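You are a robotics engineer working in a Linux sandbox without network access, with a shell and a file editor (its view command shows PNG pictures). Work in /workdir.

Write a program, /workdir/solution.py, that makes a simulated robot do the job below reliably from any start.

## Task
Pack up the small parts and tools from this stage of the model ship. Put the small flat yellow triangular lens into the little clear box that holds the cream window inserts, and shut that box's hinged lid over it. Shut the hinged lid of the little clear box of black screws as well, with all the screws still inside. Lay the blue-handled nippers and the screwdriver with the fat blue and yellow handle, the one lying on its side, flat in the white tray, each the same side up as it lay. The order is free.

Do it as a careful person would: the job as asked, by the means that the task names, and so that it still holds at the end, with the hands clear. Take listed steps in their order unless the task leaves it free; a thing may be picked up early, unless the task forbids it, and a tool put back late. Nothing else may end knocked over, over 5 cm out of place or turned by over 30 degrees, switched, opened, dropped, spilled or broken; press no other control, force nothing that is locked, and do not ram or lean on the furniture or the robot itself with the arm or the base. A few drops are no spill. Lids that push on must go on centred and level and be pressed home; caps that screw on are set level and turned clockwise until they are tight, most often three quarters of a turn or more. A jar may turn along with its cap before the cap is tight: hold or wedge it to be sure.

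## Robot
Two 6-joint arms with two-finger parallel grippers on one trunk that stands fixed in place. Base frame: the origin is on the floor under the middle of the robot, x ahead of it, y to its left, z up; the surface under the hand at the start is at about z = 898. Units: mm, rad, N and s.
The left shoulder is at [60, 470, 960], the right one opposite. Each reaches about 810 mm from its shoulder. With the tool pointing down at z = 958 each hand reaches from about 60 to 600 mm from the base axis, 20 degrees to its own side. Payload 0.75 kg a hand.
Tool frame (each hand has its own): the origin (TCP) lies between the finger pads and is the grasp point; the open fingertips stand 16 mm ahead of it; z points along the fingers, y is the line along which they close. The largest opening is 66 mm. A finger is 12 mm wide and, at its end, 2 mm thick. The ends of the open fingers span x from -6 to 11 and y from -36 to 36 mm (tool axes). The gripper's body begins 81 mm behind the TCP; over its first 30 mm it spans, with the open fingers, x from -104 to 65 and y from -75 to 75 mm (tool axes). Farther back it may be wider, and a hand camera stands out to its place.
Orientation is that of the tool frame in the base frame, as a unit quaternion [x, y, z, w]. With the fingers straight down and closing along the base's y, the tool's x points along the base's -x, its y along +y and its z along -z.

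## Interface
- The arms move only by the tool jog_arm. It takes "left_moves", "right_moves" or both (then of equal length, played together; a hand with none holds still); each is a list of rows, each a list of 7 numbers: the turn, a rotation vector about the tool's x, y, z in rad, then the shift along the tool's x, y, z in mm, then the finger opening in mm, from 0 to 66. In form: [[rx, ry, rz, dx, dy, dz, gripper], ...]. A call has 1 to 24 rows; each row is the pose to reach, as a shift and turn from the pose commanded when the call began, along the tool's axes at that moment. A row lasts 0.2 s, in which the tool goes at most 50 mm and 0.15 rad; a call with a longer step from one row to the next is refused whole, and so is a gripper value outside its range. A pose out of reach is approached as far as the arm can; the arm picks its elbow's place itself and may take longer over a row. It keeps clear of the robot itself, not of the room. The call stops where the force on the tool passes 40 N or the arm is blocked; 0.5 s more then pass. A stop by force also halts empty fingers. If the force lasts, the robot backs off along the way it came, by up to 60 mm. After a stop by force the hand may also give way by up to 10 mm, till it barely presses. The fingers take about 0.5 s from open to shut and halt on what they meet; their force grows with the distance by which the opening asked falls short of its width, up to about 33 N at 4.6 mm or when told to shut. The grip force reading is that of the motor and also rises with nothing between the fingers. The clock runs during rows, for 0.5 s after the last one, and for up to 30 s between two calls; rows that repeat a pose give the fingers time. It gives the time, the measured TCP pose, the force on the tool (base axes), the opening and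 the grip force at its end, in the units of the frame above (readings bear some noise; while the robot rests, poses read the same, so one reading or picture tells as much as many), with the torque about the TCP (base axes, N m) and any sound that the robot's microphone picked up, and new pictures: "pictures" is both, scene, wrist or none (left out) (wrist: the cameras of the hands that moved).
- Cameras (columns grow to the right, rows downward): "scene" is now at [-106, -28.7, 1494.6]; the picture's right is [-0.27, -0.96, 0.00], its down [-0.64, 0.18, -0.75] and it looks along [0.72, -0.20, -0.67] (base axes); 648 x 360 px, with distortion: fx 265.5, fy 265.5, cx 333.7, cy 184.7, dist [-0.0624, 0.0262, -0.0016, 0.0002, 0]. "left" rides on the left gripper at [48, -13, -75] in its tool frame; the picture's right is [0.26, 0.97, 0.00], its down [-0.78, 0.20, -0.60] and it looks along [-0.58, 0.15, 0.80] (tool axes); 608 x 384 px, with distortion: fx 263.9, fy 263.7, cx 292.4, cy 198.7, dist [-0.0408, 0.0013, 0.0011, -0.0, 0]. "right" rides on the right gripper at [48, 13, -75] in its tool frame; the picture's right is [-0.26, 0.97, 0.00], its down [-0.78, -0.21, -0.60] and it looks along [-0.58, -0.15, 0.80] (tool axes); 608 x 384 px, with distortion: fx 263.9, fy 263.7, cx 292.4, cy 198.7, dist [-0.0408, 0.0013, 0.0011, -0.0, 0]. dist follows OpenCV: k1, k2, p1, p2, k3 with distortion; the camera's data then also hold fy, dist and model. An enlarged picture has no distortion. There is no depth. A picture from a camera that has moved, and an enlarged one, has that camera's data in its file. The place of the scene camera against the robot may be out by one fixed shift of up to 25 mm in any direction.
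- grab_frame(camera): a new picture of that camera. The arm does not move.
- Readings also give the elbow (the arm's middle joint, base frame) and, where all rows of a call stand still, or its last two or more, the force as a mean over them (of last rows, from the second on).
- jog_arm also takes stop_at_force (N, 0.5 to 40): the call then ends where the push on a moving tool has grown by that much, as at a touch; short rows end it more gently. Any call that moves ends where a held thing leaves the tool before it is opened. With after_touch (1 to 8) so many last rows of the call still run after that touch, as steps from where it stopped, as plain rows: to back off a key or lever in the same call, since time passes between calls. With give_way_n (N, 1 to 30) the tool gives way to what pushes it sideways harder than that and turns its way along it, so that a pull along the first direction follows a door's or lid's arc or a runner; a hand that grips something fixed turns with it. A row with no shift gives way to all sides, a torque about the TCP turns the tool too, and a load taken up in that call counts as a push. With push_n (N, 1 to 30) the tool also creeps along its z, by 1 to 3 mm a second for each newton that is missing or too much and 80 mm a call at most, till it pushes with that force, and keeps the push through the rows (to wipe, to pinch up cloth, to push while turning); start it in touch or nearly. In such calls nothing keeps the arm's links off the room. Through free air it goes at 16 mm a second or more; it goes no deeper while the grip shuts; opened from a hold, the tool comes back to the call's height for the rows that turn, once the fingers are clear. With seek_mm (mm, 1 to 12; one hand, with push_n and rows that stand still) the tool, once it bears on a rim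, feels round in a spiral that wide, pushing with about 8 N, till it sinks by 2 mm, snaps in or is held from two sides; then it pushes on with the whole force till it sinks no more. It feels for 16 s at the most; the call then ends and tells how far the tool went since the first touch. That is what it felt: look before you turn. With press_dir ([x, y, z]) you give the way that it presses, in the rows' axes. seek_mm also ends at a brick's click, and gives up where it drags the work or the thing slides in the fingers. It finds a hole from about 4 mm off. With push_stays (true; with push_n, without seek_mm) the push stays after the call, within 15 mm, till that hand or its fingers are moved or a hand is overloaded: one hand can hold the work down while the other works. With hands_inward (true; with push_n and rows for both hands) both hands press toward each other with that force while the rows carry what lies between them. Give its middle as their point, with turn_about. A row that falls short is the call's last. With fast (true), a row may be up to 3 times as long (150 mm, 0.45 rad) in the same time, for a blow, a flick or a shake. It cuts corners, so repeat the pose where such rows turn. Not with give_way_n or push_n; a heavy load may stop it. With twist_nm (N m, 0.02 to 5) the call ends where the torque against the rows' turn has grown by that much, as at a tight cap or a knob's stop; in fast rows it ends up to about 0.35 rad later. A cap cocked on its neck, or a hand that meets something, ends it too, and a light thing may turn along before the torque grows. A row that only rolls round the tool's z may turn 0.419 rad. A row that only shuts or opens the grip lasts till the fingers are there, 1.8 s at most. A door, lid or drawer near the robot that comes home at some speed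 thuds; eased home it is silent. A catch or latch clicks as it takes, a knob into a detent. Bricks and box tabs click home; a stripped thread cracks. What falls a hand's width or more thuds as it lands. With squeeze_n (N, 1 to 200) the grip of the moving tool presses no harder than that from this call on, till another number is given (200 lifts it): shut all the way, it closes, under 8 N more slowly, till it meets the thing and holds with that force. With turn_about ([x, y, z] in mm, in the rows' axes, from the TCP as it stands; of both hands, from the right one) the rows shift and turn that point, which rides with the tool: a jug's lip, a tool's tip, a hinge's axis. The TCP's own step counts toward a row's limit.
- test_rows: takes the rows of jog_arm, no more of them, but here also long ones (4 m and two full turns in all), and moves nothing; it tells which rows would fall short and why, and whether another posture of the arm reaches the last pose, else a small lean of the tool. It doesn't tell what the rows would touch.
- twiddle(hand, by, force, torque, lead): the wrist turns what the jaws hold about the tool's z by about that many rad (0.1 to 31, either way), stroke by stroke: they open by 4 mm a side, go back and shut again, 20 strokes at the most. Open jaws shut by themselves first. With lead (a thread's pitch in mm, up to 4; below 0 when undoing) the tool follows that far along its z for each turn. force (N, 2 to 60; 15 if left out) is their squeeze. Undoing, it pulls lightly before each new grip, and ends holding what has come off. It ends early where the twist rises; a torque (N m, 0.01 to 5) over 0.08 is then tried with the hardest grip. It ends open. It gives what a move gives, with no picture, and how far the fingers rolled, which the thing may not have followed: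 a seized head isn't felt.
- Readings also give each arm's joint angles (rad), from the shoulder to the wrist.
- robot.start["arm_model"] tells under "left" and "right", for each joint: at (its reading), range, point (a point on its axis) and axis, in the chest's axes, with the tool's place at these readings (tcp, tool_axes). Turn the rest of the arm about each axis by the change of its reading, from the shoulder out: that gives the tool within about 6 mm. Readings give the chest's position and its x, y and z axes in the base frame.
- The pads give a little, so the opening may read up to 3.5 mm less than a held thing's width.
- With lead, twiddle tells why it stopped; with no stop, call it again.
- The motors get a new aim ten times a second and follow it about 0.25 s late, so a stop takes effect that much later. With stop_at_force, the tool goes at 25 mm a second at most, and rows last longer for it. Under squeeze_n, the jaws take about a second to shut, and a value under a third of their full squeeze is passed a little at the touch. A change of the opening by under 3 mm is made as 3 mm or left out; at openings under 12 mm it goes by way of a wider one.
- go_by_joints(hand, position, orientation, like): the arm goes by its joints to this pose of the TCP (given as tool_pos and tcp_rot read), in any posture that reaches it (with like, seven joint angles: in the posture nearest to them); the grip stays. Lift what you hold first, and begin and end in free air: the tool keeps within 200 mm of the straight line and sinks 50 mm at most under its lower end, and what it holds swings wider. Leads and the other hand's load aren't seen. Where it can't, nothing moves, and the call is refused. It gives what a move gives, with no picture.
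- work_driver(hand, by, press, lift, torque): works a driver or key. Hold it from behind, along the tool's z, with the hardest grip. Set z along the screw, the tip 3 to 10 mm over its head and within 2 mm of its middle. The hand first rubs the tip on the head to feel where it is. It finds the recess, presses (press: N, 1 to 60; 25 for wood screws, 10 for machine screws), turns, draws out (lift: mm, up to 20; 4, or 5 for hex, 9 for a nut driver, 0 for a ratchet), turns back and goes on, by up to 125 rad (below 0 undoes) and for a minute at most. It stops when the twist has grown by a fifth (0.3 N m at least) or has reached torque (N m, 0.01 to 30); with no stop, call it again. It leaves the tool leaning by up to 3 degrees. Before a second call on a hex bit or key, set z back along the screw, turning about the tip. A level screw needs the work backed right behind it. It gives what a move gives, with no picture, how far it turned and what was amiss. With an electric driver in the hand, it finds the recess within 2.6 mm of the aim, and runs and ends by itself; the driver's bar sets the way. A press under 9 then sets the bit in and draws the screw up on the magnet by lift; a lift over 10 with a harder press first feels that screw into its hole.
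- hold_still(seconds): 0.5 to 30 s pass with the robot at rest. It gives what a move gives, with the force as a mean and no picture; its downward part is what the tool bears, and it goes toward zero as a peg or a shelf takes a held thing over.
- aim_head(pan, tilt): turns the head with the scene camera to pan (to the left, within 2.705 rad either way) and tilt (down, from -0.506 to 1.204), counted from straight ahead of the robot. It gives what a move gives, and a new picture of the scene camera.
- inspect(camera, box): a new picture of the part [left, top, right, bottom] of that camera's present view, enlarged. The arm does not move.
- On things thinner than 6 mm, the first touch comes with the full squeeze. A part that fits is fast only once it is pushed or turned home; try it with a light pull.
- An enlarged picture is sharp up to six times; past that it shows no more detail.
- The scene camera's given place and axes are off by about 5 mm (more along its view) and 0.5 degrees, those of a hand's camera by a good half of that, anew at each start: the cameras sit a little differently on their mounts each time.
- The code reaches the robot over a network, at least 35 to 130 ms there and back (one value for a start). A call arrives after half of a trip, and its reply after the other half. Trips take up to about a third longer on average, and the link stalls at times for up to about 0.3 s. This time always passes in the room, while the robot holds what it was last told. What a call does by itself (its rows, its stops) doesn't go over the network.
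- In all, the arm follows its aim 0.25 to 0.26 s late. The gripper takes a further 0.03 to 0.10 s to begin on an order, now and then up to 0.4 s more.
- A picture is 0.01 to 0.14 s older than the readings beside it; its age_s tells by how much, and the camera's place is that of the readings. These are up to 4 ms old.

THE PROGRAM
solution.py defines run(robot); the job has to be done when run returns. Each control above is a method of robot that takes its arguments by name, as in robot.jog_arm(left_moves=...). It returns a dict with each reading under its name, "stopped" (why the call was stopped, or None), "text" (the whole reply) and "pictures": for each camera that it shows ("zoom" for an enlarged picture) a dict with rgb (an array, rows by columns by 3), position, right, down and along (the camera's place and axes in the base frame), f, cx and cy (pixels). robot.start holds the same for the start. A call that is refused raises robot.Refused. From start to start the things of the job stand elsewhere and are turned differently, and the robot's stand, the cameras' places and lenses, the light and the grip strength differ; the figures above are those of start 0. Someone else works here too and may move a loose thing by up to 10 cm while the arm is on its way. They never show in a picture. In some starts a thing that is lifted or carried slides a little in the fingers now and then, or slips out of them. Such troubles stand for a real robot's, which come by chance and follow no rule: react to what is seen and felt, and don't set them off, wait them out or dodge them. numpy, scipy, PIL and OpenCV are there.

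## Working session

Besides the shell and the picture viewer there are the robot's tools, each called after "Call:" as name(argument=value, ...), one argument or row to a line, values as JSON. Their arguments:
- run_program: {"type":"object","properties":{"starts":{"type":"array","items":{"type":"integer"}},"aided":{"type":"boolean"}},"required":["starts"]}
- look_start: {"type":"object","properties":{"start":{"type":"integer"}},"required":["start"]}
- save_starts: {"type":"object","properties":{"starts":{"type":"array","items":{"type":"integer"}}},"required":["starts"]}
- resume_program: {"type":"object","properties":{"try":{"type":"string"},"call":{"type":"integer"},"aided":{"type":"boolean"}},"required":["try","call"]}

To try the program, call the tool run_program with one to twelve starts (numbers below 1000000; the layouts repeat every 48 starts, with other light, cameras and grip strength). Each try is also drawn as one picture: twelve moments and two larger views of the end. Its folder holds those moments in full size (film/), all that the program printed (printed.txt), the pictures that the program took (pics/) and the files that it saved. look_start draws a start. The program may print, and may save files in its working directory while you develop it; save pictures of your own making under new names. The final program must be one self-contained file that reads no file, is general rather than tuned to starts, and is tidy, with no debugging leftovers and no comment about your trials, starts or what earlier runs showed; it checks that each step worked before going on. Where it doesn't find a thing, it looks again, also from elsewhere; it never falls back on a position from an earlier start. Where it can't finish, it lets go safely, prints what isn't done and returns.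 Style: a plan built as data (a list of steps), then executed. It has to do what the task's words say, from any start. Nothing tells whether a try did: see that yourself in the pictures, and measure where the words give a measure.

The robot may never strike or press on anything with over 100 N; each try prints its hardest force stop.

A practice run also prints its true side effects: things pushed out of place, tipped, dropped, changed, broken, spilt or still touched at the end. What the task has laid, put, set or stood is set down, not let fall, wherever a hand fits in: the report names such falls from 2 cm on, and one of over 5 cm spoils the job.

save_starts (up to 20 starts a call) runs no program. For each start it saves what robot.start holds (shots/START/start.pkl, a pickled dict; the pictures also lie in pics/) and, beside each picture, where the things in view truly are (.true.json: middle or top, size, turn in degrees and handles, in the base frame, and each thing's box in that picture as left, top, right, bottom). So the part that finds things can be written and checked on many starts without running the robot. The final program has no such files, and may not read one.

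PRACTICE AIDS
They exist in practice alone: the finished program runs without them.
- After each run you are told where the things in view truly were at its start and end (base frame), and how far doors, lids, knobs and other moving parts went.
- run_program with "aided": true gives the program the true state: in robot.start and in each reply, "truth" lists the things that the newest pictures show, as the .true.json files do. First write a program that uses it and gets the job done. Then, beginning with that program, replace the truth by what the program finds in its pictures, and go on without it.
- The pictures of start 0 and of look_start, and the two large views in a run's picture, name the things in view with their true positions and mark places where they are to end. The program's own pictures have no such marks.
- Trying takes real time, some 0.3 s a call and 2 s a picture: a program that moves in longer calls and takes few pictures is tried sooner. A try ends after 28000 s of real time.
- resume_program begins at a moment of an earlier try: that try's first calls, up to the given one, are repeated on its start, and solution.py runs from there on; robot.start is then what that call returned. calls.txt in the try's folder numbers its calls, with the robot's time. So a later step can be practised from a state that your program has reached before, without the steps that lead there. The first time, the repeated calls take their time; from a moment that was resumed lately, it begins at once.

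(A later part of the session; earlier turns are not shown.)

```bash
cd /workdir; cat src/e_shapes.py src/f_see.py
```

```text
# ---------------------------------------------------------------- shapes of the things, in their own frames

def along(corners, step):
    """Points on the line through the corners."""
    corners = np.asarray(corners, float)
    pieces = [np.linspace(a, b, int(np.linalg.norm(b - a) / step) + 1, endpoint=False)
              for a, b in zip(corners, corners[1:])]
    return np.vstack(pieces + [corners[-1:]])


def loop(half_x, half_y, radius, z):
    """A closed, level rectangle with round corners."""
    points = [(sx * (half_x - radius) + radius * np.cos(a), sy * (half_y - radius) + radius * np.sin(a), z)
              for k, (sx, sy) in enumerate(((1, 1), (-1, 1), (-1, -1), (1, -1)))
              for a in (k + np.linspace(0, 1, 4)) * np.pi / 2]
    return np.array(points + points[:1])


def plate(half_x, half_y, z, step=4.0):
    xs, ys = (np.linspace(-half, half, int(2 * half / step) + 2) for half in (half_x, half_y))
    return np.array([(x, y, z) for x in xs for y in ys])


def rod(stations, height, side=1.0):
    """Rings about a level line; a station is (x, y, radius)."""
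    stations, angles = np.asarray(stations, float), np.linspace(0, 2 * np.pi, 16, endpoint=False)
    rings = []
    for (x, y, radius), (dx, dy) in zip(stations, np.gradient(stations[:, :2], axis=0)):
        across = np.array([-dy, dx, 0]) / np.hypot(dx, dy)
        rings.append([x, y, height] + radius * (np.outer(np.cos(angles), across) + np.outer(np.sin(angles), UP)))
    return np.vstack(rings) * [1, side, 1]


class Shape:
    """parts: (layer, points) that pictures show, each a convex body or, for "rim", a thin light line.
    skin: points all over its surface. level: the height at which it is sought from above."""

    def __init__(self, parts, skin, level, period=2 * np.pi):
        self.parts, self.skin, self.level, self.period = parts, np.vstack(skin), level, period


LENS_CORNERS = np.array([[-9.9, -5.7, 0], [12.3, -5.7, 0], [-2.4, 11.3, 0]])
DRIVER_HANDLE = [(-62.5, 0, 8.5), (-57, 0, 11), (-50, 0, 12.2), (-23, 0, 12.2), (-8.5, 0, 10)]
DRIVER_COLLAR = [(-8.5, 0, 10), (0, 0, 10), (13, 0, 5.5)]
NIPPER_HANDLE = [(x, y, 3.5) for x, y in ((17.7, 8.8), (40, 21), (60, 32.4), (70, 36.6), (80, 39.3), (108.3, 44.2))]
NIPPER_HEAD = [(-23, 3, 2), (-14, 4, 4), (0, 2, 4.5), (16, 8, 3.5)]
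TRAY_FLOOR, INSERTS, BOX_RIM, SHUT_LID = 3.5, 7.0, 15.0, 21.5       # heights over the bench


def lens_shape(face=1):
    body = np.vstack([LENS_CORNERS, LENS_CORNERS + 2 * UP]) * [face, 1, 1]
    return Shape([("yellow", body)], [along(body[[0, 1, 2, 0, 3, 4, 5, 3]], 2)], 1.0)


def driver_shape():
    shaft = [(13, 0, 1.4), (62.5, 0, 1.4)]
    return Shape([("blue", rod(DRIVER_HANDLE, 12.2)), ("yellow", rod(DRIVER_COLLAR, 12.2))],
                 [rod(along(part, 3), 12.2) for part in (DRIVER_HANDLE, DRIVER_COLLAR, shaft)], 12.0)


def nippers_shape():
    """The origin is under the rivet, x runs between the handles."""
    rods = [rod(NIPPER_HANDLE, 4.3, side) for side in (1, -1)]
    return Shape([("blue", points[16 * k:16 * k + 32]) for points in rods for k in range(len(NIPPER_HANDLE) - 1)],
                 [rod(along(part, 3), 4.3, side) for part in (NIPPER_HANDLE, NIPPER_HEAD) for side in (1, -1)], 4.5)


def tray_shape():
    body = np.vstack([loop(79.5, 59.5, 10, 20), loop(79, 59, 10, 4), loop(77, 57, 8, 1)])
    walls = [along(loop(half, half - 20, 9, z), 3) for half, z in
             ((80, 20), (77.5, 20), (77.5, 16), (77.5, 12), (77, 8), (80, 14), (80, 8), (79, 3))]
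    return Shape([("light", body)], walls, 12.0, np.pi)


class Case:
    """A clear box, its hinge on its +y side; a lid's frame has the hinge as its x axis and the free edge at -y."""

    LID = 5.5                                       # how thick a lid is

    def __init__(self, half, height, bead):
        self.half, self.height, self.bead = half, height, bead      # bead: where in a lid its light line runs
        self.reach = 2 * half + 2                   # from the hinge to the free edge
        self.rim = loop(half, half, 4.5, height - 0.5)
        self.lid_rim = loop(half, half, 4.5, bead) - [0, half + 1.5, 0]
        self.free_edge = np.vstack([plate(half, 1.5, z) for z in (-1.5, self.LID + 1.5)]) - [0, self.reach, 0]

    def lid(self, angle):
        return Pose([0, self.half + 1.5, self.height], turn([-angle, 0, 0]))

    def lid_shape(self, angle):
        free_sides = self.lid(angle)(self.lid_rim[7:])
        return Shape([("rim", free_sides)], [free_sides], self.height)

    def shape(self, angle=None):
        outer = self.half + 0.5
        skin = [along(loop(outer, outer, 4.5, z), 3) for z in np.linspace(1, self.height, 5)]
        if angle is None:
            return Shape([("rim", self.rim)], skin, self.height, np.pi / 2)
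        skin += [self.lid(angle)(plate(outer, outer, z) - [0, self.half + 1.5, 0]) for z in (0, self.LID)]
        return Shape([("rim", self.rim), ("rim", self.lid(angle)(self.lid_rim))], skin, self.height)


FINGER = ((16, -1, 8.7, 1.7), (-22, -24, 13, 19), (-31, -29, 22, 24), (-44, -36, 25, 29), (-75, -30, 22, 29))
TIP = np.array([3.8, 0.0, 16.0])            # midway between the fingertips, in the tool's frame


def finger_sections(opening, side):
    """FINGER lists, along the tool's z, the least and greatest x of a finger and its thickness."""
    return np.array([[(x, side * (opening / 2 + y), z) for x, y in ((low, 0), (high, 0), (high, thick), (low, thick))]
                     for z, low, high, thick in FINGER])


@functools.lru_cache(None)
def hand_skin(opening):
    """Points on the fingers, between their tips, on the gripper's body and the camera, in the tool's frame."""
    skin = [plate(85, 76, -81, 12) + [-20, 0, 0], plate(10, 22, -72, 5) + [54, 0, 0]]
    skin += [along([(TIP[0], -opening / 2, z), (TIP[0], opening / 2, z)], 1.5) for z in (10, 12)]
    for side in (1, -1):
        corners = finger_sections(opening, side).reshape(len(FINGER), 12)
        for ring in along(corners, 6).reshape(-1, 4, 3):
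            skin.append(along(ring[[0, 1, 2, 3, 0]], 3 if ring[0, 2] > -10 else 6))
    return np.vstack(skin)


# ---------------------------------------------------------------- finding things in pictures

LEVELS = {"yellow": 0.5, "blue": 0.25, "light": 0.62}       # from where on a pixel counts as such
EDGES = {"yellow": (0.12, 0.38), "blue": (0.14, 0.19), "light": (0.1, 0.17), "rim": (0.07, 0.3)}    # least step, value
ON_BENCH = np.array([10, 10, 0, 0, 0, 0.2])                 # how far a fit may shift and turn a thing
PROPPED = np.array([10, 10, 2, 0.2, 0.2, 0.2])


def from_above(views, layer, grid, height):
    """A top view of one layer, from 0 to 1, put together from all the views."""
    total, count = np.zeros(grid.shape, np.float32), np.zeros(grid.shape, np.float32)
    points = grid.points(height)
    for view in views:
        if layer == "rim":
            light = view.layers["light"]
            size = int(np.clip(2 * view.f[0] / (view.pose.p[2] - BENCH), 2, 12))
            ridges = cv2.morphologyEx(light, cv2.MORPH_TOPHAT, np.ones((2 * size + 1,) * 2, np.uint8))
            image = blur(np.clip((ridges - 0.08) / 0.2, 0, 1), size / 3)
        else:
            image = blur((view.layers[layer] > LEVELS[layer]).astype(np.float32), 1.0)
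        seen = view.sees(points)
        total += view.sample(image, points) * seen
        count += seen
    return total / np.maximum(count, 1)


def stencil(shape, layer, yaw, step, half):
    """What the shape adds to a top view: positive on it, negative around it."""
    on, near = np.zeros((2, 2 * half + 1, 2 * half + 1), np.uint8)
    for kind, points in shape.parts:
        cells = np.round(16 * ((points @ about("z", yaw).T)[:, 1::-1] / step + half)).astype(np.int32)
        if kind == "rim":
            cv2.polylines(on, [cells], True, 255, 1, cv2.LINE_AA, 4)
        else:
            cv2.fillConvexPoly(on if kind == layer else near, cv2.convexHull(cells), 255, cv2.LINE_8, 4)
    beside = grow(on, int(11 / step)) & ~grow(on | near, int(3 / step))
    return (on / on.sum() - beside / beside.sum()).astype(np.float32)


def candidates(shape, views, low, high, count):
    """The poses within a rectangle of the bench at which the shape fits best, seen from above."""
    size = max(np.linalg.norm(points[:, :2], axis=1).max() for _, points in shape.parts)
    step = 1.0 if size < 20 else 1.5 if size < 50 else 2.5
    half = int((size + 12) / step)
    grid = Grid(np.subtract(low, half * step), np.add(high, (half + 2) * step), step)
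    tops = {layer: from_above(views, layer, grid, shape.level) for layer in {layer for layer, _ in shape.parts}}
    yaws = np.linspace(0, shape.period, int(shape.period * min(size, 60) / 1.5 / step), endpoint=False)
    best, best_yaw = -np.inf, 0.0
    for yaw in yaws:
        score = sum(cv2.matchTemplate(top, stencil(shape, layer, yaw, step, half), cv2.TM_CCORR)
                    for layer, top in tops.items()) / len(tops)
        best, best_yaw = np.maximum(best, score), np.where(score > best, yaw, best_yaw)
    peaks = np.argwhere((best == ndimage.maximum_filter(best, 7)) & (best > 0.08))
    peaks = sorted(map(tuple, peaks), key=lambda cell: -best[cell])[:count]
    return [lying(*grid.xy(np.add(cell, half)), best_yaw[cell]) for cell in peaks]


def outline(shape, pose, view):
    """For each layer, the points of the shape that make its outline in the view, and their normals there."""
    found = {}
    hulls = [(layer, points if layer == "rim" else points[cv2.convexHull(
        view.project(pose(points)).astype(np.float32), returnPoints=False)[:, 0]]) for layer, points in shape.parts]
    for layer, corners in hulls:
        line = along(corners if layer == "rim" else np.vstack([corners, corners[:1]]), 2.0)
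        points, ends = (line[1:] + line[:-1]) / 2, view.project(pose(line))
        normals = np.diff(ends, axis=0)[:, ::-1] * [1, -1]
        normals /= np.linalg.norm(normals, axis=1, keepdims=True) + 1e-9
        lengths = np.linalg.norm(np.diff(line, axis=0), axis=1)
        keep = np.diff(np.floor(np.r_[0, np.cumsum(lengths)] / 1.5)) > 0
        for other_layer, other in hulls:
            if "rim" not in (layer, other_layer) and other is not corners:
                hull = view.project(pose(other)).astype(np.float32)
                beyond = view.project(pose(points)) + 1.5 * normals
                keep &= [cv2.pointPolygonTest(hull, tuple(pixel), False) < 0 for pixel in beyond]
        found.setdefault(layer, []).append(np.c_[points, normals][keep])
    return {layer: np.vstack(rows) for layer, rows in found.items()}


def edges(shape, pose, view, search):
    """Seeks the outline across itself, so many mm to either side. Gives the points in sight, their normals,
    the pixels at which they were found (nan if not) and the pixels per mm."""
    rows = []
    for layer, marks in outline(shape, pose, view).items():
        marks = marks[view.sees(pose(marks[:, :3]))] if len(marks) else marks
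        if not len(marks):
            continue
        world, normals = pose(marks[:, :3]), marks[:, 3:]
        scale = view.f[0] / ((world - view.pose.p) @ view.pose.R[:, 2])[:, None]
        offsets = np.linspace(-search, search, 41) * scale
        pixels = view.project(world)

        least_step, least_inside = EDGES[layer]
        image = view.layers["light" if layer == "rim" else layer]

        def profile(shift):
            uv = (pixels[:, None] + (offsets + shift)[..., None] * normals[:, None]).astype(np.float32)
            return cv2.remap(image, uv[..., 0], uv[..., 1], cv2.INTER_LINEAR, borderMode=cv2.BORDER_REPLICATE)
        if layer == "rim":
            gap = np.maximum(1.6 * scale, 2.2)
            response = (profile(0) - np.maximum(profile(-gap), profile(gap))) * (profile(0) > least_inside)
        else:
            gap = np.maximum(0.6 * scale, 1.3)
            response = (profile(-gap) - profile(gap)) * (profile(-2 * gap) > least_inside)
        top = (response * np.exp(-0.7 * np.linspace(-1, 1, 41) ** 2)).argmax(1)
        each = np.arange(len(top))
        places = pixels + offsets[each, top][:, None] * normals
        places[(response[each, top] < least_step) | (top % 40 == 0)] = np.nan
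        rows.append(np.c_[marks, places, scale])
    rows = np.vstack(rows) if rows else np.zeros((0, 8))
    return rows[:, :3], rows[:, 3:5], rows[:, 5:7], rows[:, 7]


def misses(pose, view, seen):
    """How far (mm) each point of the outline lies from the edge that was found for it."""
    points, normals, places, scale = seen
    return ((view.project(pose(points)) - places) * normals).sum(1) / scale


def support(shape, pose, views):
    """The share of the outline in sight that the views bear out, less if little of it is in sight."""
    gaps = np.concatenate([misses(pose, view, edges(shape, pose, view, 2.5)) for view in views] + [[]])
    return np.sum(np.exp(-np.nan_to_num(gaps, nan=9.0) ** 2 / 2.0)) / max(len(gaps), 22)


def share(views, layer, points, broad=3):
    """The share of the points in sight that lie in patches of that layer, so many mm broad at least."""
    hits = []
    for view in views:
        size = int(broad * view.f[0] / np.linalg.norm(points[0] - view.pose.p)) | 1
        patches = cv2.morphologyEx((view.layers[layer] > LEVELS[layer]).astype(np.float32), cv2.MORPH_OPEN,
                                   np.ones((size, size), np.uint8))
        hits.extend(view.sample(patches, points)[view.sees(points)])
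    return np.mean(hits) if hits else 0.0


def fit(shape, pose, views, freedom=ON_BENCH, searches=(6.0, 3.5, 2.0, 1.5), pivot=Pose()):
    """Moves the pose till the outline lies on the edges, by about the freedom along and about the axes
    of the pivot, a frame in the shape."""
    free = np.flatnonzero(freedom)
    x = np.zeros(len(free))

    def moved(x):
        return pose @ pivot @ Pose().nudged(np.eye(6)[:, free] @ (x * freedom[free])) @ pivot.inv()
    for search in searches:
        seen = [edges(shape, moved(x), view, search) for view in views]

        def gaps(x):
            return np.nan_to_num(np.concatenate([misses(moved(x), *pair) for pair in zip(views, seen)]))
        for _ in range(3):
            now = gaps(x)
            slopes = np.array([(gaps(x + d) - now) / 1e-3 for d in 1e-3 * np.eye(len(x))]).T
            weights = 1 / (1 + (now / (0.35 * search)) ** 2) ** 2
            x = x - np.linalg.solve(slopes.T * weights @ slopes + np.eye(len(x)), slopes.T * weights @ now + x)
    return moved(x)
```

```bash
cd /workdir; cat src/g_things.py src/h_cell.py
```

```text
# ---------------------------------------------------------------- the things of the job

# The fingertips go so deep under the point; a grasp with a cost is for when the usual one can't be had.
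Grasp = collections.namedtuple("Grasp", "point closing width depth cost", defaults=[0.0])


class Thing:
    SURE = 0.55                             # the least support at which it counts as found
    SQUEEZE, LEAN_COST, LEAST_LEAN = 200, 1.0, -1.0
    RESTS_ON = ()                           # the heights, other than the bench's, at which it may lie

    def __init__(self, name, shape):
        self.name, self.shape, self.pose, self.area = name, shape, None, AREA
        self.grippable = True               # it lies so that fingers can take it
        self.missed = []                    # the headings along which they have closed on it in vain
        self.doubted = []                   # the places at which a hand's camera has failed to make it out

    def readings(self, guess, views):
        """Ways to lay the thing on the views near the guess: (support, the thing's attributes)."""
        pose = fit(self.shape, guess, views)
        return [(support(self.shape, pose, views), {"pose": pose})]

    def glances(self, guess, views):
        """The same for views from a hand, which show only a part of a thing that is known."""
        return self.readings(guess, views)

    def find(self, views, floor, near=None, glance=False):
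        """Seeks it so near its last place, or everywhere; floor tells how high the ground is at a point."""
        area = self.area if near is None else (self.pose.p[:2] - near, self.pose.p[:2] + near)
        guesses = [self.laid(guess, floor) for guess in candidates(self.shape, views, *area, 8 if near is None else 3)]
        readings = []
        for guess in guesses if near is None else [self.pose] + guesses:
            showing = [view for view in views if view.sees(guess(self.shape.skin)).mean() > 0.1]
            readings += (self.glances if glance else self.readings)(guess, showing) if showing else []
        self.score, state = max(readings, key=lambda reading: reading[0], default=(0.0, None))
        if self.score > self.SURE:
            vars(self).update(state)
        return self.score > self.SURE

    def laid(self, pose, floor):
        """The pose, level and on whatever is under its middle."""
        height = floor(pose(self.shape.skin.mean(0)))
        return lying(*pose.p[:2], pose.yaw).shifted(UP * height * (height in self.RESTS_ON))

    def rolls(self):
        """By how much the hand may roll about the thing to take it, and at what cost."""
        return [(0.0, 0.0)]

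    @property
    def skin(self):
        return self.pose(self.shape.skin)

    @property
    def level(self):
        return self.pose.R[2, 2] > 0.99


class Tray(Thing):
    def glances(self, guess, views):
        """A hand over it sees little but its long sides, so this only checks that it has stayed."""
        pose = fit(self.shape, self.pose, views, np.array([0.2, 3, 0, 0, 0, 0.02]), (3.5, 2.0))
        return [(support(self.shape, pose, views), {"pose": pose})]


class Lens(Thing):
    SQUEEZE, LEAN_COST, LEAST_LEAN = 15, 2.5, -0.2
    RESTS_ON = (TRAY_FLOOR, INSERTS, BOX_RIM, SHUT_LID)

    def readings(self, guess, views):
        """Its sides are so alike that each way round is tried, and either face up.
        A lone yellow patch that fits none of them is the lens on its edge, or leaning."""
        alone = 1 - 3 * share(views, "blue", guess(loop(18, 18, 12, 1)))
        patch = share(views, "yellow", guess(plate(12, 12, 1, 1)), broad=1)
        readings = [(0.6 * alone * (0.05 < patch < 0.5), {"pose": guess, "grippable": False})]
        for face, third in itertools.product((1, -1), range(3)):
            shape = lens_shape(face)
            pose = fit(shape, guess @ Pose(R=about("z", third * 2 * np.pi / 3)), views)
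            score = support(shape, pose, views) * max(alone, 0.7)
            readings.append((score, {"pose": pose, "shape": shape, "grippable": True}))
        return readings

    def grasps(self):
        """One finger on a corner, the other square across from it on a side."""
        corners = self.shape.parts[0][1][:3]
        for k in range(3):
            corner, a, b = np.roll(corners, k, axis=0)
            across = a + (b - a) * ((corner - a) @ (b - a)) / ((b - a) @ (b - a)) - corner
            closing = np.arctan2(across[1], across[0])
            misses = sum(abs(wrap(self.pose.yaw + closing - missed, np.pi)) < 0.3 for missed in self.missed)
            yield Grasp(corner + across / 2 + UP, closing, np.linalg.norm(across), 1.0, 20.0 * misses)


class Tool(Thing):
    RESTS_ON = (TRAY_FLOOR,)

    def readings(self, guess, views):
        """If it doesn't fit lying level, it may be propped on something. One camera hardly tells how far
        away it is, so it is slid along the line of sight till it stands on the ground."""
        readings = super().readings(guess, views)
        shape, middle = self.shape, Pose(self.shape.skin.mean(0))
        sight = views[0].pose.p - guess(middle.p)
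        for height in (0, 9, 18) if 0.15 < readings[0][0] < 0.8 else ():
            pose = fit(shape, guess.shifted(sight * height / sight[2]), views, PROPPED, (10, 7, 5, 3.5, 2), middle)
            lowest = pose(shape.skin)[:, 2].min() - BENCH - TRAY_FLOOR / 2
            pose = fit(shape, pose.shifted(sight * max(-lowest, 0) / sight[2]), views, PROPPED, (2.5, 1.5), middle)
            readings.append((support(shape, pose, views) - 0.12 - 0.004 * max(lowest, 0), {"pose": pose}))
        return readings


class Nippers(Tool):
    def grasps(self):
        """By one handle: gripped across both, they are a wedge and shoot out of the fingers."""
        for side, (x, y, cost) in itertools.product((1, -1), [(38, 20, 0)] + [(54, 29, 10)] * (not self.level)):
            yield Grasp(np.array([x, y * side, 4.3]), np.pi / 2 + 0.51 * side, 7.0, 4.3, cost)

    def rolls(self):
        return [(0.0, 0.0), (25.0, 0.17), (25.0, -0.17)]


class Driver(Tool):
    AXIS = Pose(12.2 * UP)
    rolled = 0.0                            # how far it has turned about its axis since the start
    label = None                            # where round the handle its white label was at the start

    def find(self, views, floor, near=None, glance=False):
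        first, found = self.pose is None, super().find(views, floor, near, glance)
        if found and (first or self.label is not None):
            showing = [view for view in views if view.sees(self.skin).mean() > 0.3] or views
            angle, seen = self.label_angle(showing, self.rolled + (self.label or 0.0))
            if not first:
                self.rolled = wrap(angle - self.label)
            elif seen:
                self.label = angle
        return found

    def label_angle(self, views, last):
        """The angle at which the label fits best, or else is hidden, and whether it is in sight there."""
        angles, pale = np.radians(np.arange(-180, 180, 3)), 0.0
        normals = np.c_[0 * angles, -np.sin(angles), np.cos(angles)]
        stations = np.outer([-49, -19, -35, -34, -26.5, -25.5], [1, 0, 0])      # two beside the label, the rest on it
        rings = (self.pose @ self.AXIS)(12.2 * normals + stations[:, None])
        for view in views:
            sight = view.pose.p - rings[2]
            facing = (sight * (normals @ self.pose.R.T)).sum(1) > 0.4 * np.linalg.norm(sight, axis=1)
            blue = view.sample(view.layers["blue"], rings) > LEVELS["blue"]
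            pale = pale + (0.6 - blue[2:].mean(0)) * blue[:2].all(0) * facing * view.sees(rings).all(0) / len(views)
        fits = ndimage.uniform_filter1d(pale, 25, mode="wrap")
        fits = np.where(fits > 0.1, fits, np.minimum(fits, 0))
        best = np.argmax(fits - 0.005 * np.abs(wrap(angles - last)))
        return angles[best], fits[best] > 0.1

    def grasps(self):
        for x, width, depth, cost in ((-28, 24.4, 9, 0), (-28, 24.4, 4, 80), (-6, 20, 4, 100), (-46, 24.4, 4, 120)):
            yield Grasp(np.array([x, 0, 12.2]), np.pi / 2, width, depth, cost)

    def rolls(self):
        """Taken with the hand rolled one way and set down with it rolled the other way, it turns by twice that."""
        half = np.clip(self.rolled / 2, -0.45, 0.45)
        return [(0.0, 0.0)] if self.right_side_up else [(0.0, half), (30.0, half / 2), (70.0, 0.0)]

    @property
    def right_side_up(self):
        return abs(self.rolled) < 0.3


class Box(Thing):
    def __init__(self, name, case, mark):
        super().__init__(name, case.shape())
        self.case, self.mark, self.angle, self.clicked = case, mark, None, False

    def ways(self, pose):
        """The four ways round that its square rim allows, the nearest to the last one first."""
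        ways = [pose @ Pose(R=about("z", k * np.pi / 2)) for k in range(4)]
        return sorted(ways, key=lambda way: abs((self.pose or pose).to(way)[5]))

    def as_shut(self, pose, views):
        """The rims of box and lid then run side by side, so the fit starts from several places."""
        shut = self.case.shape(0.0)
        fits = [fit(shut, self.ways(pose)[0].shifted([x, y, 0]), views, searches=(2.5, 1.5))
                for x, y in itertools.product((-2.5, 0, 2.5), repeat=2)]
        return max(((support(shut, each, views), each) for each in fits), key=lambda pair: pair[0])

    def readings(self, guess, views):
        pose = fit(self.shape, guess, views)
        rim = support(self.shape, pose, views)
        if rim < 0.4:
            return []
        lids = [(support(self.case.lid_shape(angle), way, views), angle, way)
                for way in self.ways(pose) for angle in np.radians(np.arange(15, 180, 3))]
        lid, angle, way = max(lids, key=lambda each: each[0])
        shut, shut_pose = self.as_shut(pose, views)
        found = [(shut - 0.05, 0.0, shut_pose)] + ([] if self.clicked else [(min(rim, lid + 0.15), angle, way)])
        return [(score * min(1.0, 0.3 + self.mark(self.case, way, angle, views)), {"pose": way, "angle": angle})
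                for score, angle, way in found]

    def glances(self, guess, views):
        """The free edge of an open lid may cross the rim in the picture, so that part is left out."""
        if self.angle > 1:
            views = [view.posed(view.pose) for view in views]
            for view in views:
                view.hide([(self.pose @ self.case.lid(self.angle))(self.case.free_edge)])
        pose = self.ways(fit(self.shape, guess, views))[0]
        score, pose = self.as_shut(pose, views) if self.angle == 0 else (support(self.shape, pose, views), pose)
        return [(score - min(0.01 * np.linalg.norm(pose.p - self.pose.p), 0.15), {"pose": pose})]

    @property
    def skin(self):
        return self.pose(self.case.shape(self.angle).skin)


def has_inserts(case, pose, angle, views):
    light = share(views, "light", pose(plate(21, 21, 6, 2)))
    return light / 0.1 if light < 0.6 else 0.0


def has_label(case, pose, angle, views):
    return share(views, "light", (pose @ case.lid(angle))(plate(17, 9, 4, 2) - [0, case.half + 2, 0])) / 0.3


# ---------------------------------------------------------------- the robot at its bench

OVER = 85.0                                 # fingertips so high pass over everything
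LEANS = np.radians(np.arange(-30, 41, 5))
CLOSINGS = np.arange(24) * np.pi / 12


def hover(pose, height=OVER):
    """The pose, drawn back along the fingers till their tips are so high."""
    return pose.shifted(pose.R[:, 2] * (BENCH + height - pose(TIP)[2]) / pose.R[2, 2])


def tips_at(point, axes):
    return Pose(point - axes @ TIP, axes)


def room(pose, opening, obstacles):
    """The least gap (mm, up to 15) between the hand and the obstacles, or the bench for all but the fingers."""
    skin = hand_skin(round(opening))
    points = pose(skin)
    over_bench = points[skin[:, 2] < -20, 2].min() - BENCH - 3
    return min(obstacles.query(points, distance_upper_bound=15)[0].min(), over_bench, 15)


def crowding(gap):
    """What it costs to pass so near."""
    return np.inf if gap < 2.2 else 0.5 * max(10 - gap, 0) ** 2


def best_few(options, count):
    return sorted((option for option in options if option[0] < np.inf), key=lambda option: option[0])[:count]


def cheapest(options, further):
    """The best of the options (cost, choice), once the further cost of a choice, which is slow to get, is added."""
    best = (np.inf, None)
    for cost, choice in best_few(options, None):
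        if cost >= best[0]:
            break
        total = cost + further(choice)
        if total < best[0]:
            best = (total, choice)
    return best


class Cell:
    """The arms, the map of the bench and what is known of the things on it."""

    def __init__(self, robot):
        self.robot = robot
        self.arms = [Arm(robot, "left"), Arm(robot, "right")]
        self.lens = Lens("yellow lens", lens_shape())
        self.window_box = Box("box of window inserts", Case(26.5, BOX_RIM, 4.7), has_inserts)
        self.screw_box = Box("box of screws", Case(24.5, 16, 0.7), has_label)
        self.nippers = Nippers("nippers", nippers_shape())
        self.driver = Driver("screwdriver", driver_shape())
        self.tray = Tray("tray", tray_shape())
        self.things = [self.tray, self.window_box, self.screw_box, self.lens, self.nippers, self.driver]
        self.missing = list(self.things)
        self.working = None                 # the one arm that is out of its parking place
        self.load = None                    # what it holds

    def calibrate(self):
        for arm in self.arms:
            arm.jump(parked(arm))
        self.fix = Pose()
        self.whole = View(self.robot.aim_head(pan=0.0, tilt=0.85)["pictures"]["scene"])
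        tiles = self.tiles()
        self.bench, sightings = BenchMap(tiles), []
        for arm in self.arms:
            arm.jump(Pose([330, 300 * arm.side, 1080], tool_axes(np.pi / 2)))
            sightings.append(sight_bench(arm, self.bench))
            arm.go([parked(arm)], speed=200)
        self.fix = calibrate(self.arms, sightings, tiles[0].pose) @ tiles[0].pose.inv()
        bare = self.fix(np.vstack([points for _, _, points in sum(sightings, [])]))
        self.strip = np.percentile(bare[:, 0], (0.5, 97))       # between these x the bench top is there, and bare
        self.whole, *tiles = (view.posed(self.fix @ view.pose) for view in [self.whole] + tiles)
        self.bench = BenchMap(tiles)
        self.lens.area = (AREA[0], (self.strip[1] + 65, AREA[1][1]))     # the clutter behind has much yellow in it
        self.missing = [thing for thing in self.things if not thing.find(tiles, self.floor)]

    # -- looking

    def look(self, arm):
        """A picture from the hand, which also keeps the arm's model true."""
        view = arm.view()
        found = self.bench.locate(view, (3, 0.01))
        if found:
            arm.learn(found[0], found[3])
        return view.posed(arm.camera_at(arm.q))

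    def zoom(self, point):
        """An enlarged picture of the scene camera about the point."""
        middle, size = self.whole.project(point), self.whole.size * self.whole.f[0] / 1250
        box = np.clip(np.r_[middle - size / 2, middle + size / 2], 0, np.tile(self.whole.size, 2))
        view = View(self.robot.inspect(camera="scene", box=[int(b) for b in box])["pictures"]["zoom"])
        return view.posed(self.fix @ view.pose)

    def tiles(self):
        return [self.zoom(at_height(xy, 0)) for xy in TILES]

    def floor(self, point):
        """How high the ground is at this point: in the tray, in or on a box, or on the bench."""
        for holder, inside, height in ((self.tray, (77, 57), TRAY_FLOOR), (self.screw_box, (23, 23), SHUT_LID),
                                       (self.window_box, (23, 23), INSERTS), (self.window_box, (31, 31), BOX_RIM)):
            if holder.pose and np.all(np.abs(holder.pose.inv()(point)[:2]) < inside):
                return height
        return 0.0

    def survey(self):
        """With the arms out of the way, finds each thing anew: where it was, or else anywhere."""
        self.park()
        views, tiles, self.missing = [], [], []
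        for thing in self.things:
            if thing.pose and not any(view.sees(thing.skin).all() for view in views):
                views.append(self.zoom(thing.skin.mean(0)))
            if not (thing.pose and thing.find(views, self.floor, near=25) and thing.score > 0.7):
                tiles = tiles or self.tiles()
                if not thing.find(tiles, self.floor):
                    self.missing.append(thing)

    def need(self, *things):
        """Seeks what the scene camera doesn't show with the hands' cameras: where it was, then all over the bench."""
        for thing in things:
            places = [thing.pose.p[:2]] if thing.pose else []
            places += [(x, y) for y in (300, 150, 0, -150, -300) for x in (320, 470)]
            for place in places:
                if thing in self.missing and self.peer(place) and thing.find([self.look(self.working)], self.floor):
                    self.missing.remove(thing)
            if thing in self.missing:
                raise Trouble(f"can't find the {thing.name}")

    def peer(self, place):
        """Brings a hand over the place, if one reaches there."""
        options = [(arm.strain([pose]) + 20 * lean + 5 * (arm is not self.working), (arm, pose))
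                   for arm, lean, closing in itertools.product(self.arms, (0, 0.3, 0.6), CLOSINGS[::2])
                   for pose in [tips_at(at_height(place, 115), tool_axes(closing, lean))]]
        for _, choice in best_few(options, 1):
            self.bring(*choice)
            return True
        return False

    def glance(self, arm, thing, near=20, view=None):
        """Brings a thing's pose up to date from the hand. It must be there, if enough of its place is in sight,
        unless the scene camera has since found it at that same place: glare can hide it from a hand."""
        view = view or self.look(arm)
        in_sight = view.sees(thing.pose(np.vstack(list(outline(thing.shape, thing.pose, view).values()))[:, :3]))
        if in_sight.sum() <= 20 or in_sight.mean() <= 0.3 or thing.find([view], self.floor, near, glance=True):
            return
        if in_sight.mean() > 0.5 and all(np.linalg.norm(thing.pose.p - place) > 4 for place in thing.doubted):
            thing.doubted.append(thing.pose.p)
            raise Trouble(f"the {thing.name} isn't where it was")

    def obstacles(self, *but):
        skins = [thing.skin for thing in self.things if thing.pose and thing not in but]
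        return cKDTree(np.vstack(skins + [np.zeros((1, 3))]))

    # -- moving

    def rise(self, arm):
        """Draws the hand back along its fingers till it is over everything."""
        if arm.tool(TIP)[2] < BENCH + OVER - 8:
            arm.follow([hover(arm.tool)], speed=80)

    def park(self):
        if self.working:
            self.rise(self.working)
            self.working.go([parked(self.working)], speed=200)
            self.working.jump(parked(self.working))
            self.working = None

    def bring(self, arm, pose):
        """Takes this hand, empty and open, to a pose over the things."""
        if self.working is not arm:
            self.park()
        self.working = arm
        self.rise(arm)
        arm.opening = 66.0
        arm.go([pose], speed=200, within=3)
```

```bash
cd /workdir; cat src/i_lids.py src/j_carry.py
```

```text
# ---------------------------------------------------------------- shutting a lid

def behind_lid(box, axes, angle, inset=12.0, gap=0.0):
    """The pose at which the shut fingers are that gap from the back of the lid, so far in from its free edge."""
    case, lid = box.case, box.pose @ box.case.lid(angle)
    pose = tips_at(lid([0, inset - case.reach, 0]), axes)
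    hand = (lid.inv() @ pose)(hand_skin(0))
    over = (np.abs(hand[:, 0]) < case.half + 2) & (hand[:, 1] > -case.reach - 2) & (hand[:, 1] < 0)
    return pose.shifted(lid.R[:, 2] * (case.LID + gap - hand[over, 2].min()))


def plan_push(cell, box):
    """The arm and the tool's axes for it, best with the camera over the box."""
    def poses(axes):
        start = behind_lid(box, axes, box.angle, gap=12)
        return [hover(start), start, behind_lid(box, axes, box.angle / 2), behind_lid(box, axes, 0.0, 7)]

    def further(choice):
        arm, axes = choice
        return arm.strain(poses(axes)) + crowding(min(room(pose, 0, obstacles) for pose in poses(axes)))
    obstacles = cell.obstacles(box)
    options = [(np.degrees(abs(lean)) + 10 + 10 * axes[:, 0] @ box.pose.R[:, 1], (arm, axes))
               for arm, lean, closing in itertools.product(cell.arms, LEANS, CLOSINGS)
               for axes in [tool_axes(closing, lean)]
               if arm.strain([tips_at(box.pose([0, 0, 25]), axes)]) < np.inf]
    cost, choice = cheapest(options, further)
    if not choice:
        raise Trouble(f"no hand gets at the lid of the {box.name}")
    return choice


def shut_lid(cell, box):
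    """Pushes the lid over from behind, along its arc, and presses its free edge till it clicks."""
    arm, axes = plan_push(cell, box)
    cell.bring(arm, hover(behind_lid(box, axes, 0.0, 30)))
    cell.glance(arm, box)
    arm.heard, arm.opening = "", 0.0
    if box.angle > 0:
        arm.go([hover(behind_lid(box, axes, box.angle, gap=12))], speed=100)
        arm.grip(0.0)
        arm.go([behind_lid(box, axes, box.angle, gap=12)], speed=60, within=2.5)
        cell.glance(arm, box)
        for part in np.array_split(np.linspace(box.angle, 0.15, 14), 3):
            if arm.follow([behind_lid(box, axes, angle) for angle in part], speed=30):
                raise Trouble(f"the lid of the {box.name} didn't give way")
            box.angle = part[-1]
            if box.angle > 0.3:
                cell.glance(arm, box, near=10)
    else:
        arm.grip(0.0)
    home = behind_lid(box, axes, 0.0, 7)
    arm.go([home.shifted(9 * UP)], speed=40, within=2)
    drift = np.zeros(3)
    for depth in [*range(-3, 11, 2), *range(11, 45, 3)]:
        clicked = "click" in arm.heard
        if arm.follow([home.shifted(-depth * UP - drift)], speed=25) or (clicked and depth > 0):
            break
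        astray = (arm.tool.p - home.p) * [1, 1, 0]
        if np.linalg.norm(astray) > 9:
            break
        drift += 0.5 * astray
    box.angle, box.clicked = 0.0, "click" in arm.heard
    cell.rise(arm)
    if not box.clicked:
        raise Trouble(f"the lid of the {box.name} didn't click")


def is_shut(box):
    return box.clicked and box.angle == 0


# ---------------------------------------------------------------- moving a thing

CARRY = 32.0                                # things are carried low: so high is their underside
PLAY = 12.0                                 # the fingers open by so much more than a thing is wide
IN_HAND = np.array([2, 0.3, 0.5, 0.02, 0.1, 0.02])      # how readily a thing shifts and turns between the pads
Pick = collections.namedtuple("Pick", "arm grasp flip lean roll")


def fingertips(pose, opening):
    """The corners of the end of each finger."""
    return pose([finger_sections(opening, side)[0] for side in (1, -1)])


def gripping(thing, pick):
    """The tool's pose for that pick. Leaning fingers reach lowest with one corner, which goes to a thin thing."""
    grasp = pick.grasp
    axes = tool_axes(grasp.closing + pick.flip, pick.lean, pick.roll * np.cos(pick.flip))
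    corner = np.interp(pick.lean, (-0.18, 0.18, 0.35), (-2.5, 2.5, 3.5)) * (grasp.depth < 2)
    pose = Pose(grasp.point - axes @ (TIP + [corner, 0, 0]), axes)
    lowest = fingertips(pose, grasp.width + PLAY)[..., 2].min()
    depth = min(grasp.depth + abs(pick.roll) * grasp.width, grasp.point[2])
    return thing.pose @ pose.shifted(axes[:, 2] * (grasp.point[2] - depth - lowest) / axes[2, 2])


class Load:
    """A thing in a hand. hold is its pose in the tool's frame, as if level; seen is that pose with any droop."""

    def __init__(self, thing, pick, tool):
        self.thing, self.arm, self.grasp = thing, pick.arm, pick.grasp
        self.opening = self.grasp.width + PLAY - 3
        hold = tool.inv() @ thing.pose
        self.gripped = self.hold = self.seen = hold.shifted([0, -hold(self.grasp.point)[1], 0])

    @property
    def held(self):
        return self.grasp.width - 5 < self.arm.width < self.grasp.width + 3

    @property
    def skin(self):
        return self.seen(self.thing.shape.skin)

    def lifted(self, pose):
        """The tool's pose, raised till the thing is at the height for carrying."""
        return pose.shifted(UP * (BENCH + CARRY - pose(self.skin)[:, 2].min()))

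    def gap(self, pose, obstacles):
        """How near the hand or the thing comes to the obstacles."""
        return min(room(pose, self.opening, obstacles),
                   obstacles.query(pose(self.skin[::3]), distance_upper_bound=15)[0].min())

    def examine(self, cell):
        """Makes sure that it is still held, and sees how; gives the picture, in which it hides what is behind it."""
        view = cell.look(self.arm)
        if not self.held:
            raise Trouble(f"the {self.thing.name} slipped out of the fingers")
        shape, tool = self.thing.shape, self.arm.tool
        pivot = Pose(self.grasp.point, about("z", self.grasp.closing - np.pi / 2))
        slides = [Pose([x, 0, 0], about("y", droop)) for x, droop in ((0, 0), (6, 0), (-6, 0), (0, 0.2), (0, -0.2))]
        starts = [self.gripped @ pivot @ slide @ pivot.inv() for slide in slides] + [self.seen]
        fits = [fit(shape, tool @ start, [view], IN_HAND, (4.0, 2.5, 1.5), pivot) for start in starts]
        scores = np.array([support(shape, pose, [view]) for pose in fits])
        scores[0] += 0.05
        if scores.max() > 0.6:
            self.seen = tool.inv() @ fits[scores.argmax()]
            axes = self.hold.R @ about("z", (self.hold.inv() @ self.seen).yaw)
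            self.hold = Pose(self.seen(self.grasp.point) - axes @ self.grasp.point, axes)
        view.hide([(tool @ self.seen)(points) for _, points in shape.parts])
        self.score = scores.max()
        return view


def route(load, start, end, obstacles):
    """A level way between two poses, straight or round an open lid, that turns about the upright: (cost, poses)."""
    spin = np.arctan2(end.R[1, 1], end.R[0, 1]) - np.arctan2(start.R[1, 1], start.R[0, 1])
    side = np.cross(UP, end.p - start.p) / (np.linalg.norm((end.p - start.p)[:2]) + 1e-6)

    def way(spin, via):
        tilt = rotvec((about("z", spin) @ start.R).T @ end.R)
        line = along([start.p, *via, end.p], 20)
        steps = np.linspace(0, 1, max(len(line), int(abs(spin) / 0.25) + 2))
        places = np.array([np.interp(steps, np.linspace(0, 1, len(line)), axis) for axis in line.T]).T
        return [Pose(p, about("z", t * spin) @ start.R @ turn(t * tilt)) for t, p in zip(steps, places)]

    def further(poses):
        strain = load.arm.strain(poses)
        return strain if strain == np.inf else strain + crowding(min(load.gap(pose, obstacles) for pose in poses[1:]))
    vias = [[]] + [[end.p + 75 * heading(a)] for a in np.arange(8) * np.pi / 4]
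    vias += [[start.p + 90 * side * s, end.p + 90 * side * s] for s in (1, -1)]
    vias += [[start.p + UP * (OVER - CARRY), end.p + UP * (OVER - CARRY)]]
    options = [(abs(angle) + 8 * len(via) + 60 * any(p[2] > start.p[2] + 40 for p in via), way(angle, via))
               for angle in (wrap(spin), wrap(spin) - np.copysign(2 * np.pi, wrap(spin))) for via in vias]
    return cheapest(options, further)


def awkwardness(arm, pose):
    """The strain on the arm in going down to the pose."""
    return np.inf if arm.strain([pose]) == np.inf else arm.strain([hover(pose), pose, pose.shifted(CARRY * UP)])


def tightness(pose, opening, obstacles):
    """The cost of what is near the hand as it goes down to the pose."""
    return crowding(min(room(each, opening, obstacles) for each in (pose, hover(pose, 30), hover(pose, 60))))


def plan_place(load, start, places, obstacles):
    """The best of the places for the load: (cost, (the tool's pose there, the way to it))."""
    ways = {}

    def further(pose):
        cost = tightness(pose, load.opening, obstacles)
        if cost < np.inf:
            trip, ways[pose] = route(load, load.lifted(start), load.lifted(pose), obstacles)
            return cost + trip
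        return cost
    options = [(cost + awkwardness(load.arm, pose), pose) for cost, pose in places(load.hold)]
    cost, pose = cheapest(best_few(options, 25), further)
    return cost, (pose, ways.get(pose))


def picks_of(arm, thing):
    """All picks, with what they cost anywhere: best are upright fingers, the camera over the bulk of the thing."""
    leans = LEANS[LEANS > thing.LEAST_LEAN]
    for grasp, flip, lean, (cost, roll) in itertools.product(thing.grasps(), (0, np.pi), leans, thing.rolls()):
        pick = Pick(arm, grasp, flip, lean, roll)
        blind = gripping(thing, pick).inv()(thing.skin.mean(0))[0] < -5
        yield cost + grasp.cost + thing.LEAN_COST * np.degrees(abs(lean)) + 6 * blind, pick


def plan_pick(cell, thing, places):
    """The pick from which one of the places is reached best: (cost, pick)."""
    obstacles = cell.obstacles(thing)

    def at_thing(pick):
        pose, opening = gripping(thing, pick), pick.grasp.width + PLAY
        nearest = fingertips(pose, opening)[..., 0].max(1).min()        # a finger off the bench catches on its edge
        cost = awkwardness(pick.arm, pose) + 3 * max(cell.strip[0] - nearest, 0)
        return cost if cost == np.inf else cost + tightness(pose, opening, obstacles)

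    def onward(pick):
        pose = gripping(thing, pick)
        return plan_place(Load(thing, pick, pose), pose, places, obstacles)[0]
    options = [best_few([(cost + at_thing(pick), pick) for cost, pick in picks_of(arm, thing)], 16) for arm in cell.arms]
    return cheapest(sum(options, []), onward)


def take(cell, thing, pick):
    """Looks twice on the way down, then grips the thing and lifts it."""
    arm, pose = pick.arm, gripping(thing, pick)
    cell.bring(arm, hover(pose))
    for height in (thing.skin[:, 2].max() - BENCH + 14, None):
        cell.glance(arm, thing)
        picks = [pick._replace(grasp=grasp, flip=flip) for grasp in thing.grasps() for flip in (0, np.pi)
                 if grasp.cost == pick.grasp.cost]
        pick = min(picks, key=lambda each: np.linalg.norm(pose.to(gripping(thing, each)) * MM), default=pick)
        pose = gripping(thing, pick)
        if not thing.grippable or room(pose, pick.grasp.width + PLAY, cell.obstacles(thing)) < 1.5:
            raise Awkward(f"the fingers can't get hold of the {thing.name}")
        if height:
            arm.opening = pick.grasp.width + PLAY
            arm.go([hover(pose, height + 12), hover(pose, height)], speed=80, within=1.5)
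    if fingertips(pose, arm.opening)[..., 2].min() > BENCH + cell.floor(pose(TIP)) + 2.5:
        arm.go([pose], speed=40, within=1.2)
    else:
        arm.go([hover(pose, pose(TIP)[2] - BENCH + 5)], speed=40, within=0.8)
        arm.set_down(pose)
    thing.missed.append(thing.pose.yaw + pick.grasp.closing)
    arm.grip(0.0, squeeze_n=thing.SQUEEZE)
    arm.send([arm.command] * 4)
    if arm.width > pick.grasp.width + 3:    # a finger sticks to the ground that it bears on
        arm.rest()
        arm.send([arm.command] * 4)
    load = Load(thing, pick, arm.tool)
    if not load.held:
        raise Trouble(f"the fingers missed the {thing.name}")
    cell.load = load
    arm.go([arm.tool.shifted(5 * UP), load.lifted(pose)], speed=50)
    thing.missed.clear()


def deliver(cell, places, *holders):
    """Carries the load to the best of the places, looks at what is to hold it, and sets it down."""
    load = cell.load
    arm, thing = load.arm, load.thing

    def corrected(pose):
        view = load.examine(cell)
        for holder in holders:
            cell.glance(arm, holder, view=view)
        return min((each for _, each in places(load.hold)), key=lambda each: np.linalg.norm(pose.to(each) * MM))
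    load.examine(cell)
    _, (pose, way) = plan_place(load, arm.tool, places, cell.obstacles(thing))
    if not pose:
        raise Trouble(f"there is no way to the place for the {thing.name}")
    arm.go(way, speed=100, within=4)
    pose = corrected(pose)
    arm.go([load.lifted(pose), pose.shifted(12 * UP)], speed=50, within=2)
    pose = corrected(pose)
    arm.go([pose.shifted(5 * UP)], speed=40, within=1.2)
    arm.set_down(pose, bear=False)
    release(cell)


def release(cell):
    """On the bare bench the fingers open wider for the screwdriver, which rolls off if they brush it."""
    load, cell.load = cell.load, None
    arm, thing = load.arm, load.thing
    arm.grip(load.opening + PLAY * (thing is cell.driver and not cell.floor(arm.tool(TIP))))
    thing.pose = thing.laid(arm.tool @ load.hold, cell.floor)
    arm.follow([arm.tool.shifted(6 * UP), hover(arm.tool.shifted(6 * UP), 45)], speed=50)


def free_places(cell, thing):
    """Poses for the thing on the bare bench, clear of the other things: (cost, pose)."""
    skin, others = thing.shape.skin[::9], cKDTree(cell.obstacles(thing).data[:, :2])
    near, far = cell.strip
    for x, y, yaw in itertools.product(np.arange(near, far, 30), range(-180, 181, 30), CLOSINGS[::2]):
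        target = lying(x, y, yaw) @ Pose(-skin.mean(0) * [1, 1, 0])
        points = target(skin)[:, :2]
        gap = others.query(points, distance_upper_bound=35)[0].min()
        if near < points[:, 0].min() and points[:, 0].max() < far and gap > 15:
            yield max(35 - gap, 0), target


def by_target(targets):
    return lambda hold: [(cost, target @ hold.inv()) for cost, target in targets]


def halfway(cell, thing, places):
    """Places on the bench, each at the cost of taking the thing on from there to one of the given places."""
    onward, obstacles = [], cell.obstacles(thing)
    for arm in cell.arms:
        for cost, pick in best_few(picks_of(arm, thing), 60):
            hold = gripping(thing, pick).inv() @ thing.pose
            ends = best_few([(extra + awkwardness(arm, pose), pose) for extra, pose in best_few(places(hold), 150)], 25)
            cost += cheapest(ends, lambda pose: tightness(pose, pick.grasp.width + PLAY, obstacles))[0]
            onward.append((cost, (arm, hold)))
    targets = [(cost + cheapest(onward, lambda way: awkwardness(way[0], target @ way[1].inv()))[0], target)
               for cost, target in free_places(cell, thing)]
    return by_target(best_few(targets, 400))


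def let_go(cell):
    """Ends a step that went wrong: sets down what is held, on the free bench if it can, and frees the fingers."""
    load, arm = cell.load, cell.working
    if load and load.held:
        try:
            arm.follow([load.lifted(arm.tool)], speed=50)
            spare = [(cost + np.linalg.norm(arm.tool.p - pose.p) / 5, pose) for cost, pose in free_places(cell, load.thing)]
            deliver(cell, by_target([(0.0, load.thing.pose)] + best_few(spare, 100)))
        except Trouble:
            lowest = arm.tool(load.skin)[:, 2].min() - BENCH
            arm.follow([arm.tool.shifted(-UP * lowest * load.held)], speed=25, stop_at_force=15)
            if cell.load:
                release(cell)
    elif arm and 0 < arm.width < 50:
        arm.grip(arm.width + 8)
    cell.load = None


def shove(cell, thing, distance=35.0):
    """Moves the thing into the open with the shut fingertips, which push it or, if it is a flat lens, draw it
    along under them. A lens on its edge falls over."""
    obstacles, skin = cell.obstacles(thing), thing.skin
    flat = thing is cell.lens and thing.grippable
    middle = at_height(skin.mean(0), cell.floor(skin.mean(0)) + 2 * flat)
    options = []
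    for bearing in CLOSINGS:
        way = heading(bearing)
        gaps = [obstacles.query(skin + t * distance * way)[0].min() for t in (0, 0.25, 0.5, 0.75, 1)]
        behind = ((middle - skin) @ way)[np.abs(np.cross(way, skin - middle)[:, 2]) < 8].max(initial=0)
        end = middle[0] + distance * way[0]
        if min(gaps) < min(gaps[0], 3) - 0.5 or not cell.strip[0] + 20 < end < max(cell.strip[1], middle[0] + 1):
            continue
        for arm, quarter, lean in itertools.product(cell.arms, range(4), (-0.15, 0, 0.3, 0.6)):
            axes = tool_axes(bearing + quarter * np.pi / 2, lean)
            steps = np.linspace(3, distance + 3, 4) if flat else np.linspace(-14, distance, 4) - behind
            stroke = [tips_at(middle + t * way + 5 * abs(lean) * UP, axes) for t in steps]
            cost = max(35 - gaps[-1], 0) + 40 * abs(lean) + 10 * (quarter % 2) * (not flat) + 5 * (arm is not cell.working)
            options.append((cost + arm.strain([hover(stroke[0])] + stroke), (arm, stroke)))
    _, choice = cheapest(options, lambda choice: max(tightness(pose, 0, obstacles) for pose in choice[1]))
    if not choice:
        raise Trouble(f"no hand gets at the {thing.name}")
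    arm, stroke = choice
    cell.bring(arm, hover(stroke[0]))
    cell.look(arm)
    arm.grip(0.0)
    arm.go([hover(stroke[0], 30), hover(stroke[0], stroke[0](TIP)[2] - BENCH + 5)], speed=60, within=1.2)
    ground = arm.set_down(stroke[0])
    arm.follow([stroke[-1].shifted((ground - 1 - flat) * UP)], speed=25)
    arm.follow([arm.tool.shifted(10 * UP)], speed=50)


def carry(cell, thing, places, holders):
    """Takes the thing to one of the places or, where that is too awkward, to a place from which it is easier."""
    cost, pick = plan_pick(cell, thing, places)
    if cost > 110:
        between = halfway(cell, thing, places)
        in_two, first = plan_pick(cell, thing, between)
        if in_two + 40 < cost:
            pick, places, holders = first, between, ()
    if not pick:
        raise Awkward(f"no hand can take the {thing.name} from where it lies")
    take(cell, thing, pick)
    deliver(cell, places, *holders)


def put(cell, thing, places, *holders):
    """A thing that can't be gripped is looked at from above and, if that is no help, shoved."""
    with contextlib.suppress(Awkward):
        return carry(cell, thing, places, holders)
    if cell.peer(thing.skin.mean(0)[:2]):
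        cell.glance(cell.working, thing)
    try:
        carry(cell, thing, places, holders)
    except Awkward as trouble:
        print(trouble)
        shove(cell, thing)


# ---------------------------------------------------------------- where the things go

def put_lens(cell):
    box = cell.window_box

    def places(hold):
        for lean, closing, front in itertools.product(LEANS[::2], CLOSINGS, (2, 7)):
            pose = tips_at(box.pose([0, -front, 0]), tool_axes(closing, lean))
            lowest = pose(np.vstack([hold(cell.lens.shape.skin), [[-1, 0, 16], [8.7, 0, 16]]]))[:, 2].min()
            tilt = np.degrees(np.arccos(np.clip((pose @ hold).R[2, 2], -1, 1)))
            yield tilt + 0.3 * np.degrees(abs(lean)) + front, pose.shifted(UP * (BENCH + INSERTS + 1.5 - lowest))
    put(cell, cell.lens, places, box)


def in_box(cell):
    lens, box = cell.lens, cell.window_box
    if box.clicked or {lens, box} & set(cell.missing):
        return box.clicked                  # the lid is shut only over the lens
    return np.abs(box.pose.inv()(lens.pose.p)[:2]).max() < box.case.half - 3


def put_nippers(cell):
    def places(hold):
        for yaw in (0, np.pi):
            yield 0.0, cell.tray.pose @ Pose(TRAY_FLOOR * UP, about("z", yaw)) @ Pose([-43, 0, 0]) @ hold.inv()
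    put(cell, cell.nippers, places, cell.tray)


def roll_driver(cell):
    """If it has rolled, it is set down on the free bench with the hand rolled the other way."""
    driver = cell.driver
    spots = best_few([(cost + np.linalg.norm(driver.pose.to(pose) * MM) / 10, pose)
                      for cost, pose in free_places(cell, driver)], 150)

    def places(hold):
        roll = np.arctan2(hold.R[2, 1], -hold.R[2, 2])
        back = driver.AXIS @ Pose(R=turn([-2 * roll, 0, 0])) @ driver.AXIS.inv()
        return [(cost, spot @ back @ hold.inv()) for cost, spot in spots]
    put(cell, driver, places)


def put_driver(cell):
    """It goes between the handles of the nippers, with its shaft over their jaws."""
    def places(hold):
        for slant in (0.11, -0.11):
            yield 0.0, cell.nippers.pose @ Pose([76, 0, 0], about("z", np.pi + slant)) @ Pose([28, 0, 0]) @ hold.inv()
    put(cell, cell.driver, places, cell.tray, cell.nippers)


def in_tray(cell, thing):
    if {thing, cell.tray} & set(cell.missing):
        return False
    skin = cell.tray.pose.inv()(thing.skin)
    return thing.level and np.all(np.abs(skin[:, :2]) < (80, 60)) and skin[:, 2].min() < TRAY_FLOOR + 5


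def driver_in_tray(cell):
    """It has to lie on the floor of the tray, not on the nippers."""
    if not in_tray(cell, cell.driver):
        return False
    handle = cell.driver.pose(along([(-60, 0, 0), (0, 0, 0)], 3))
    return cKDTree(cell.nippers.skin[:, :2]).query(handle[:, :2])[0].min() > 6
```

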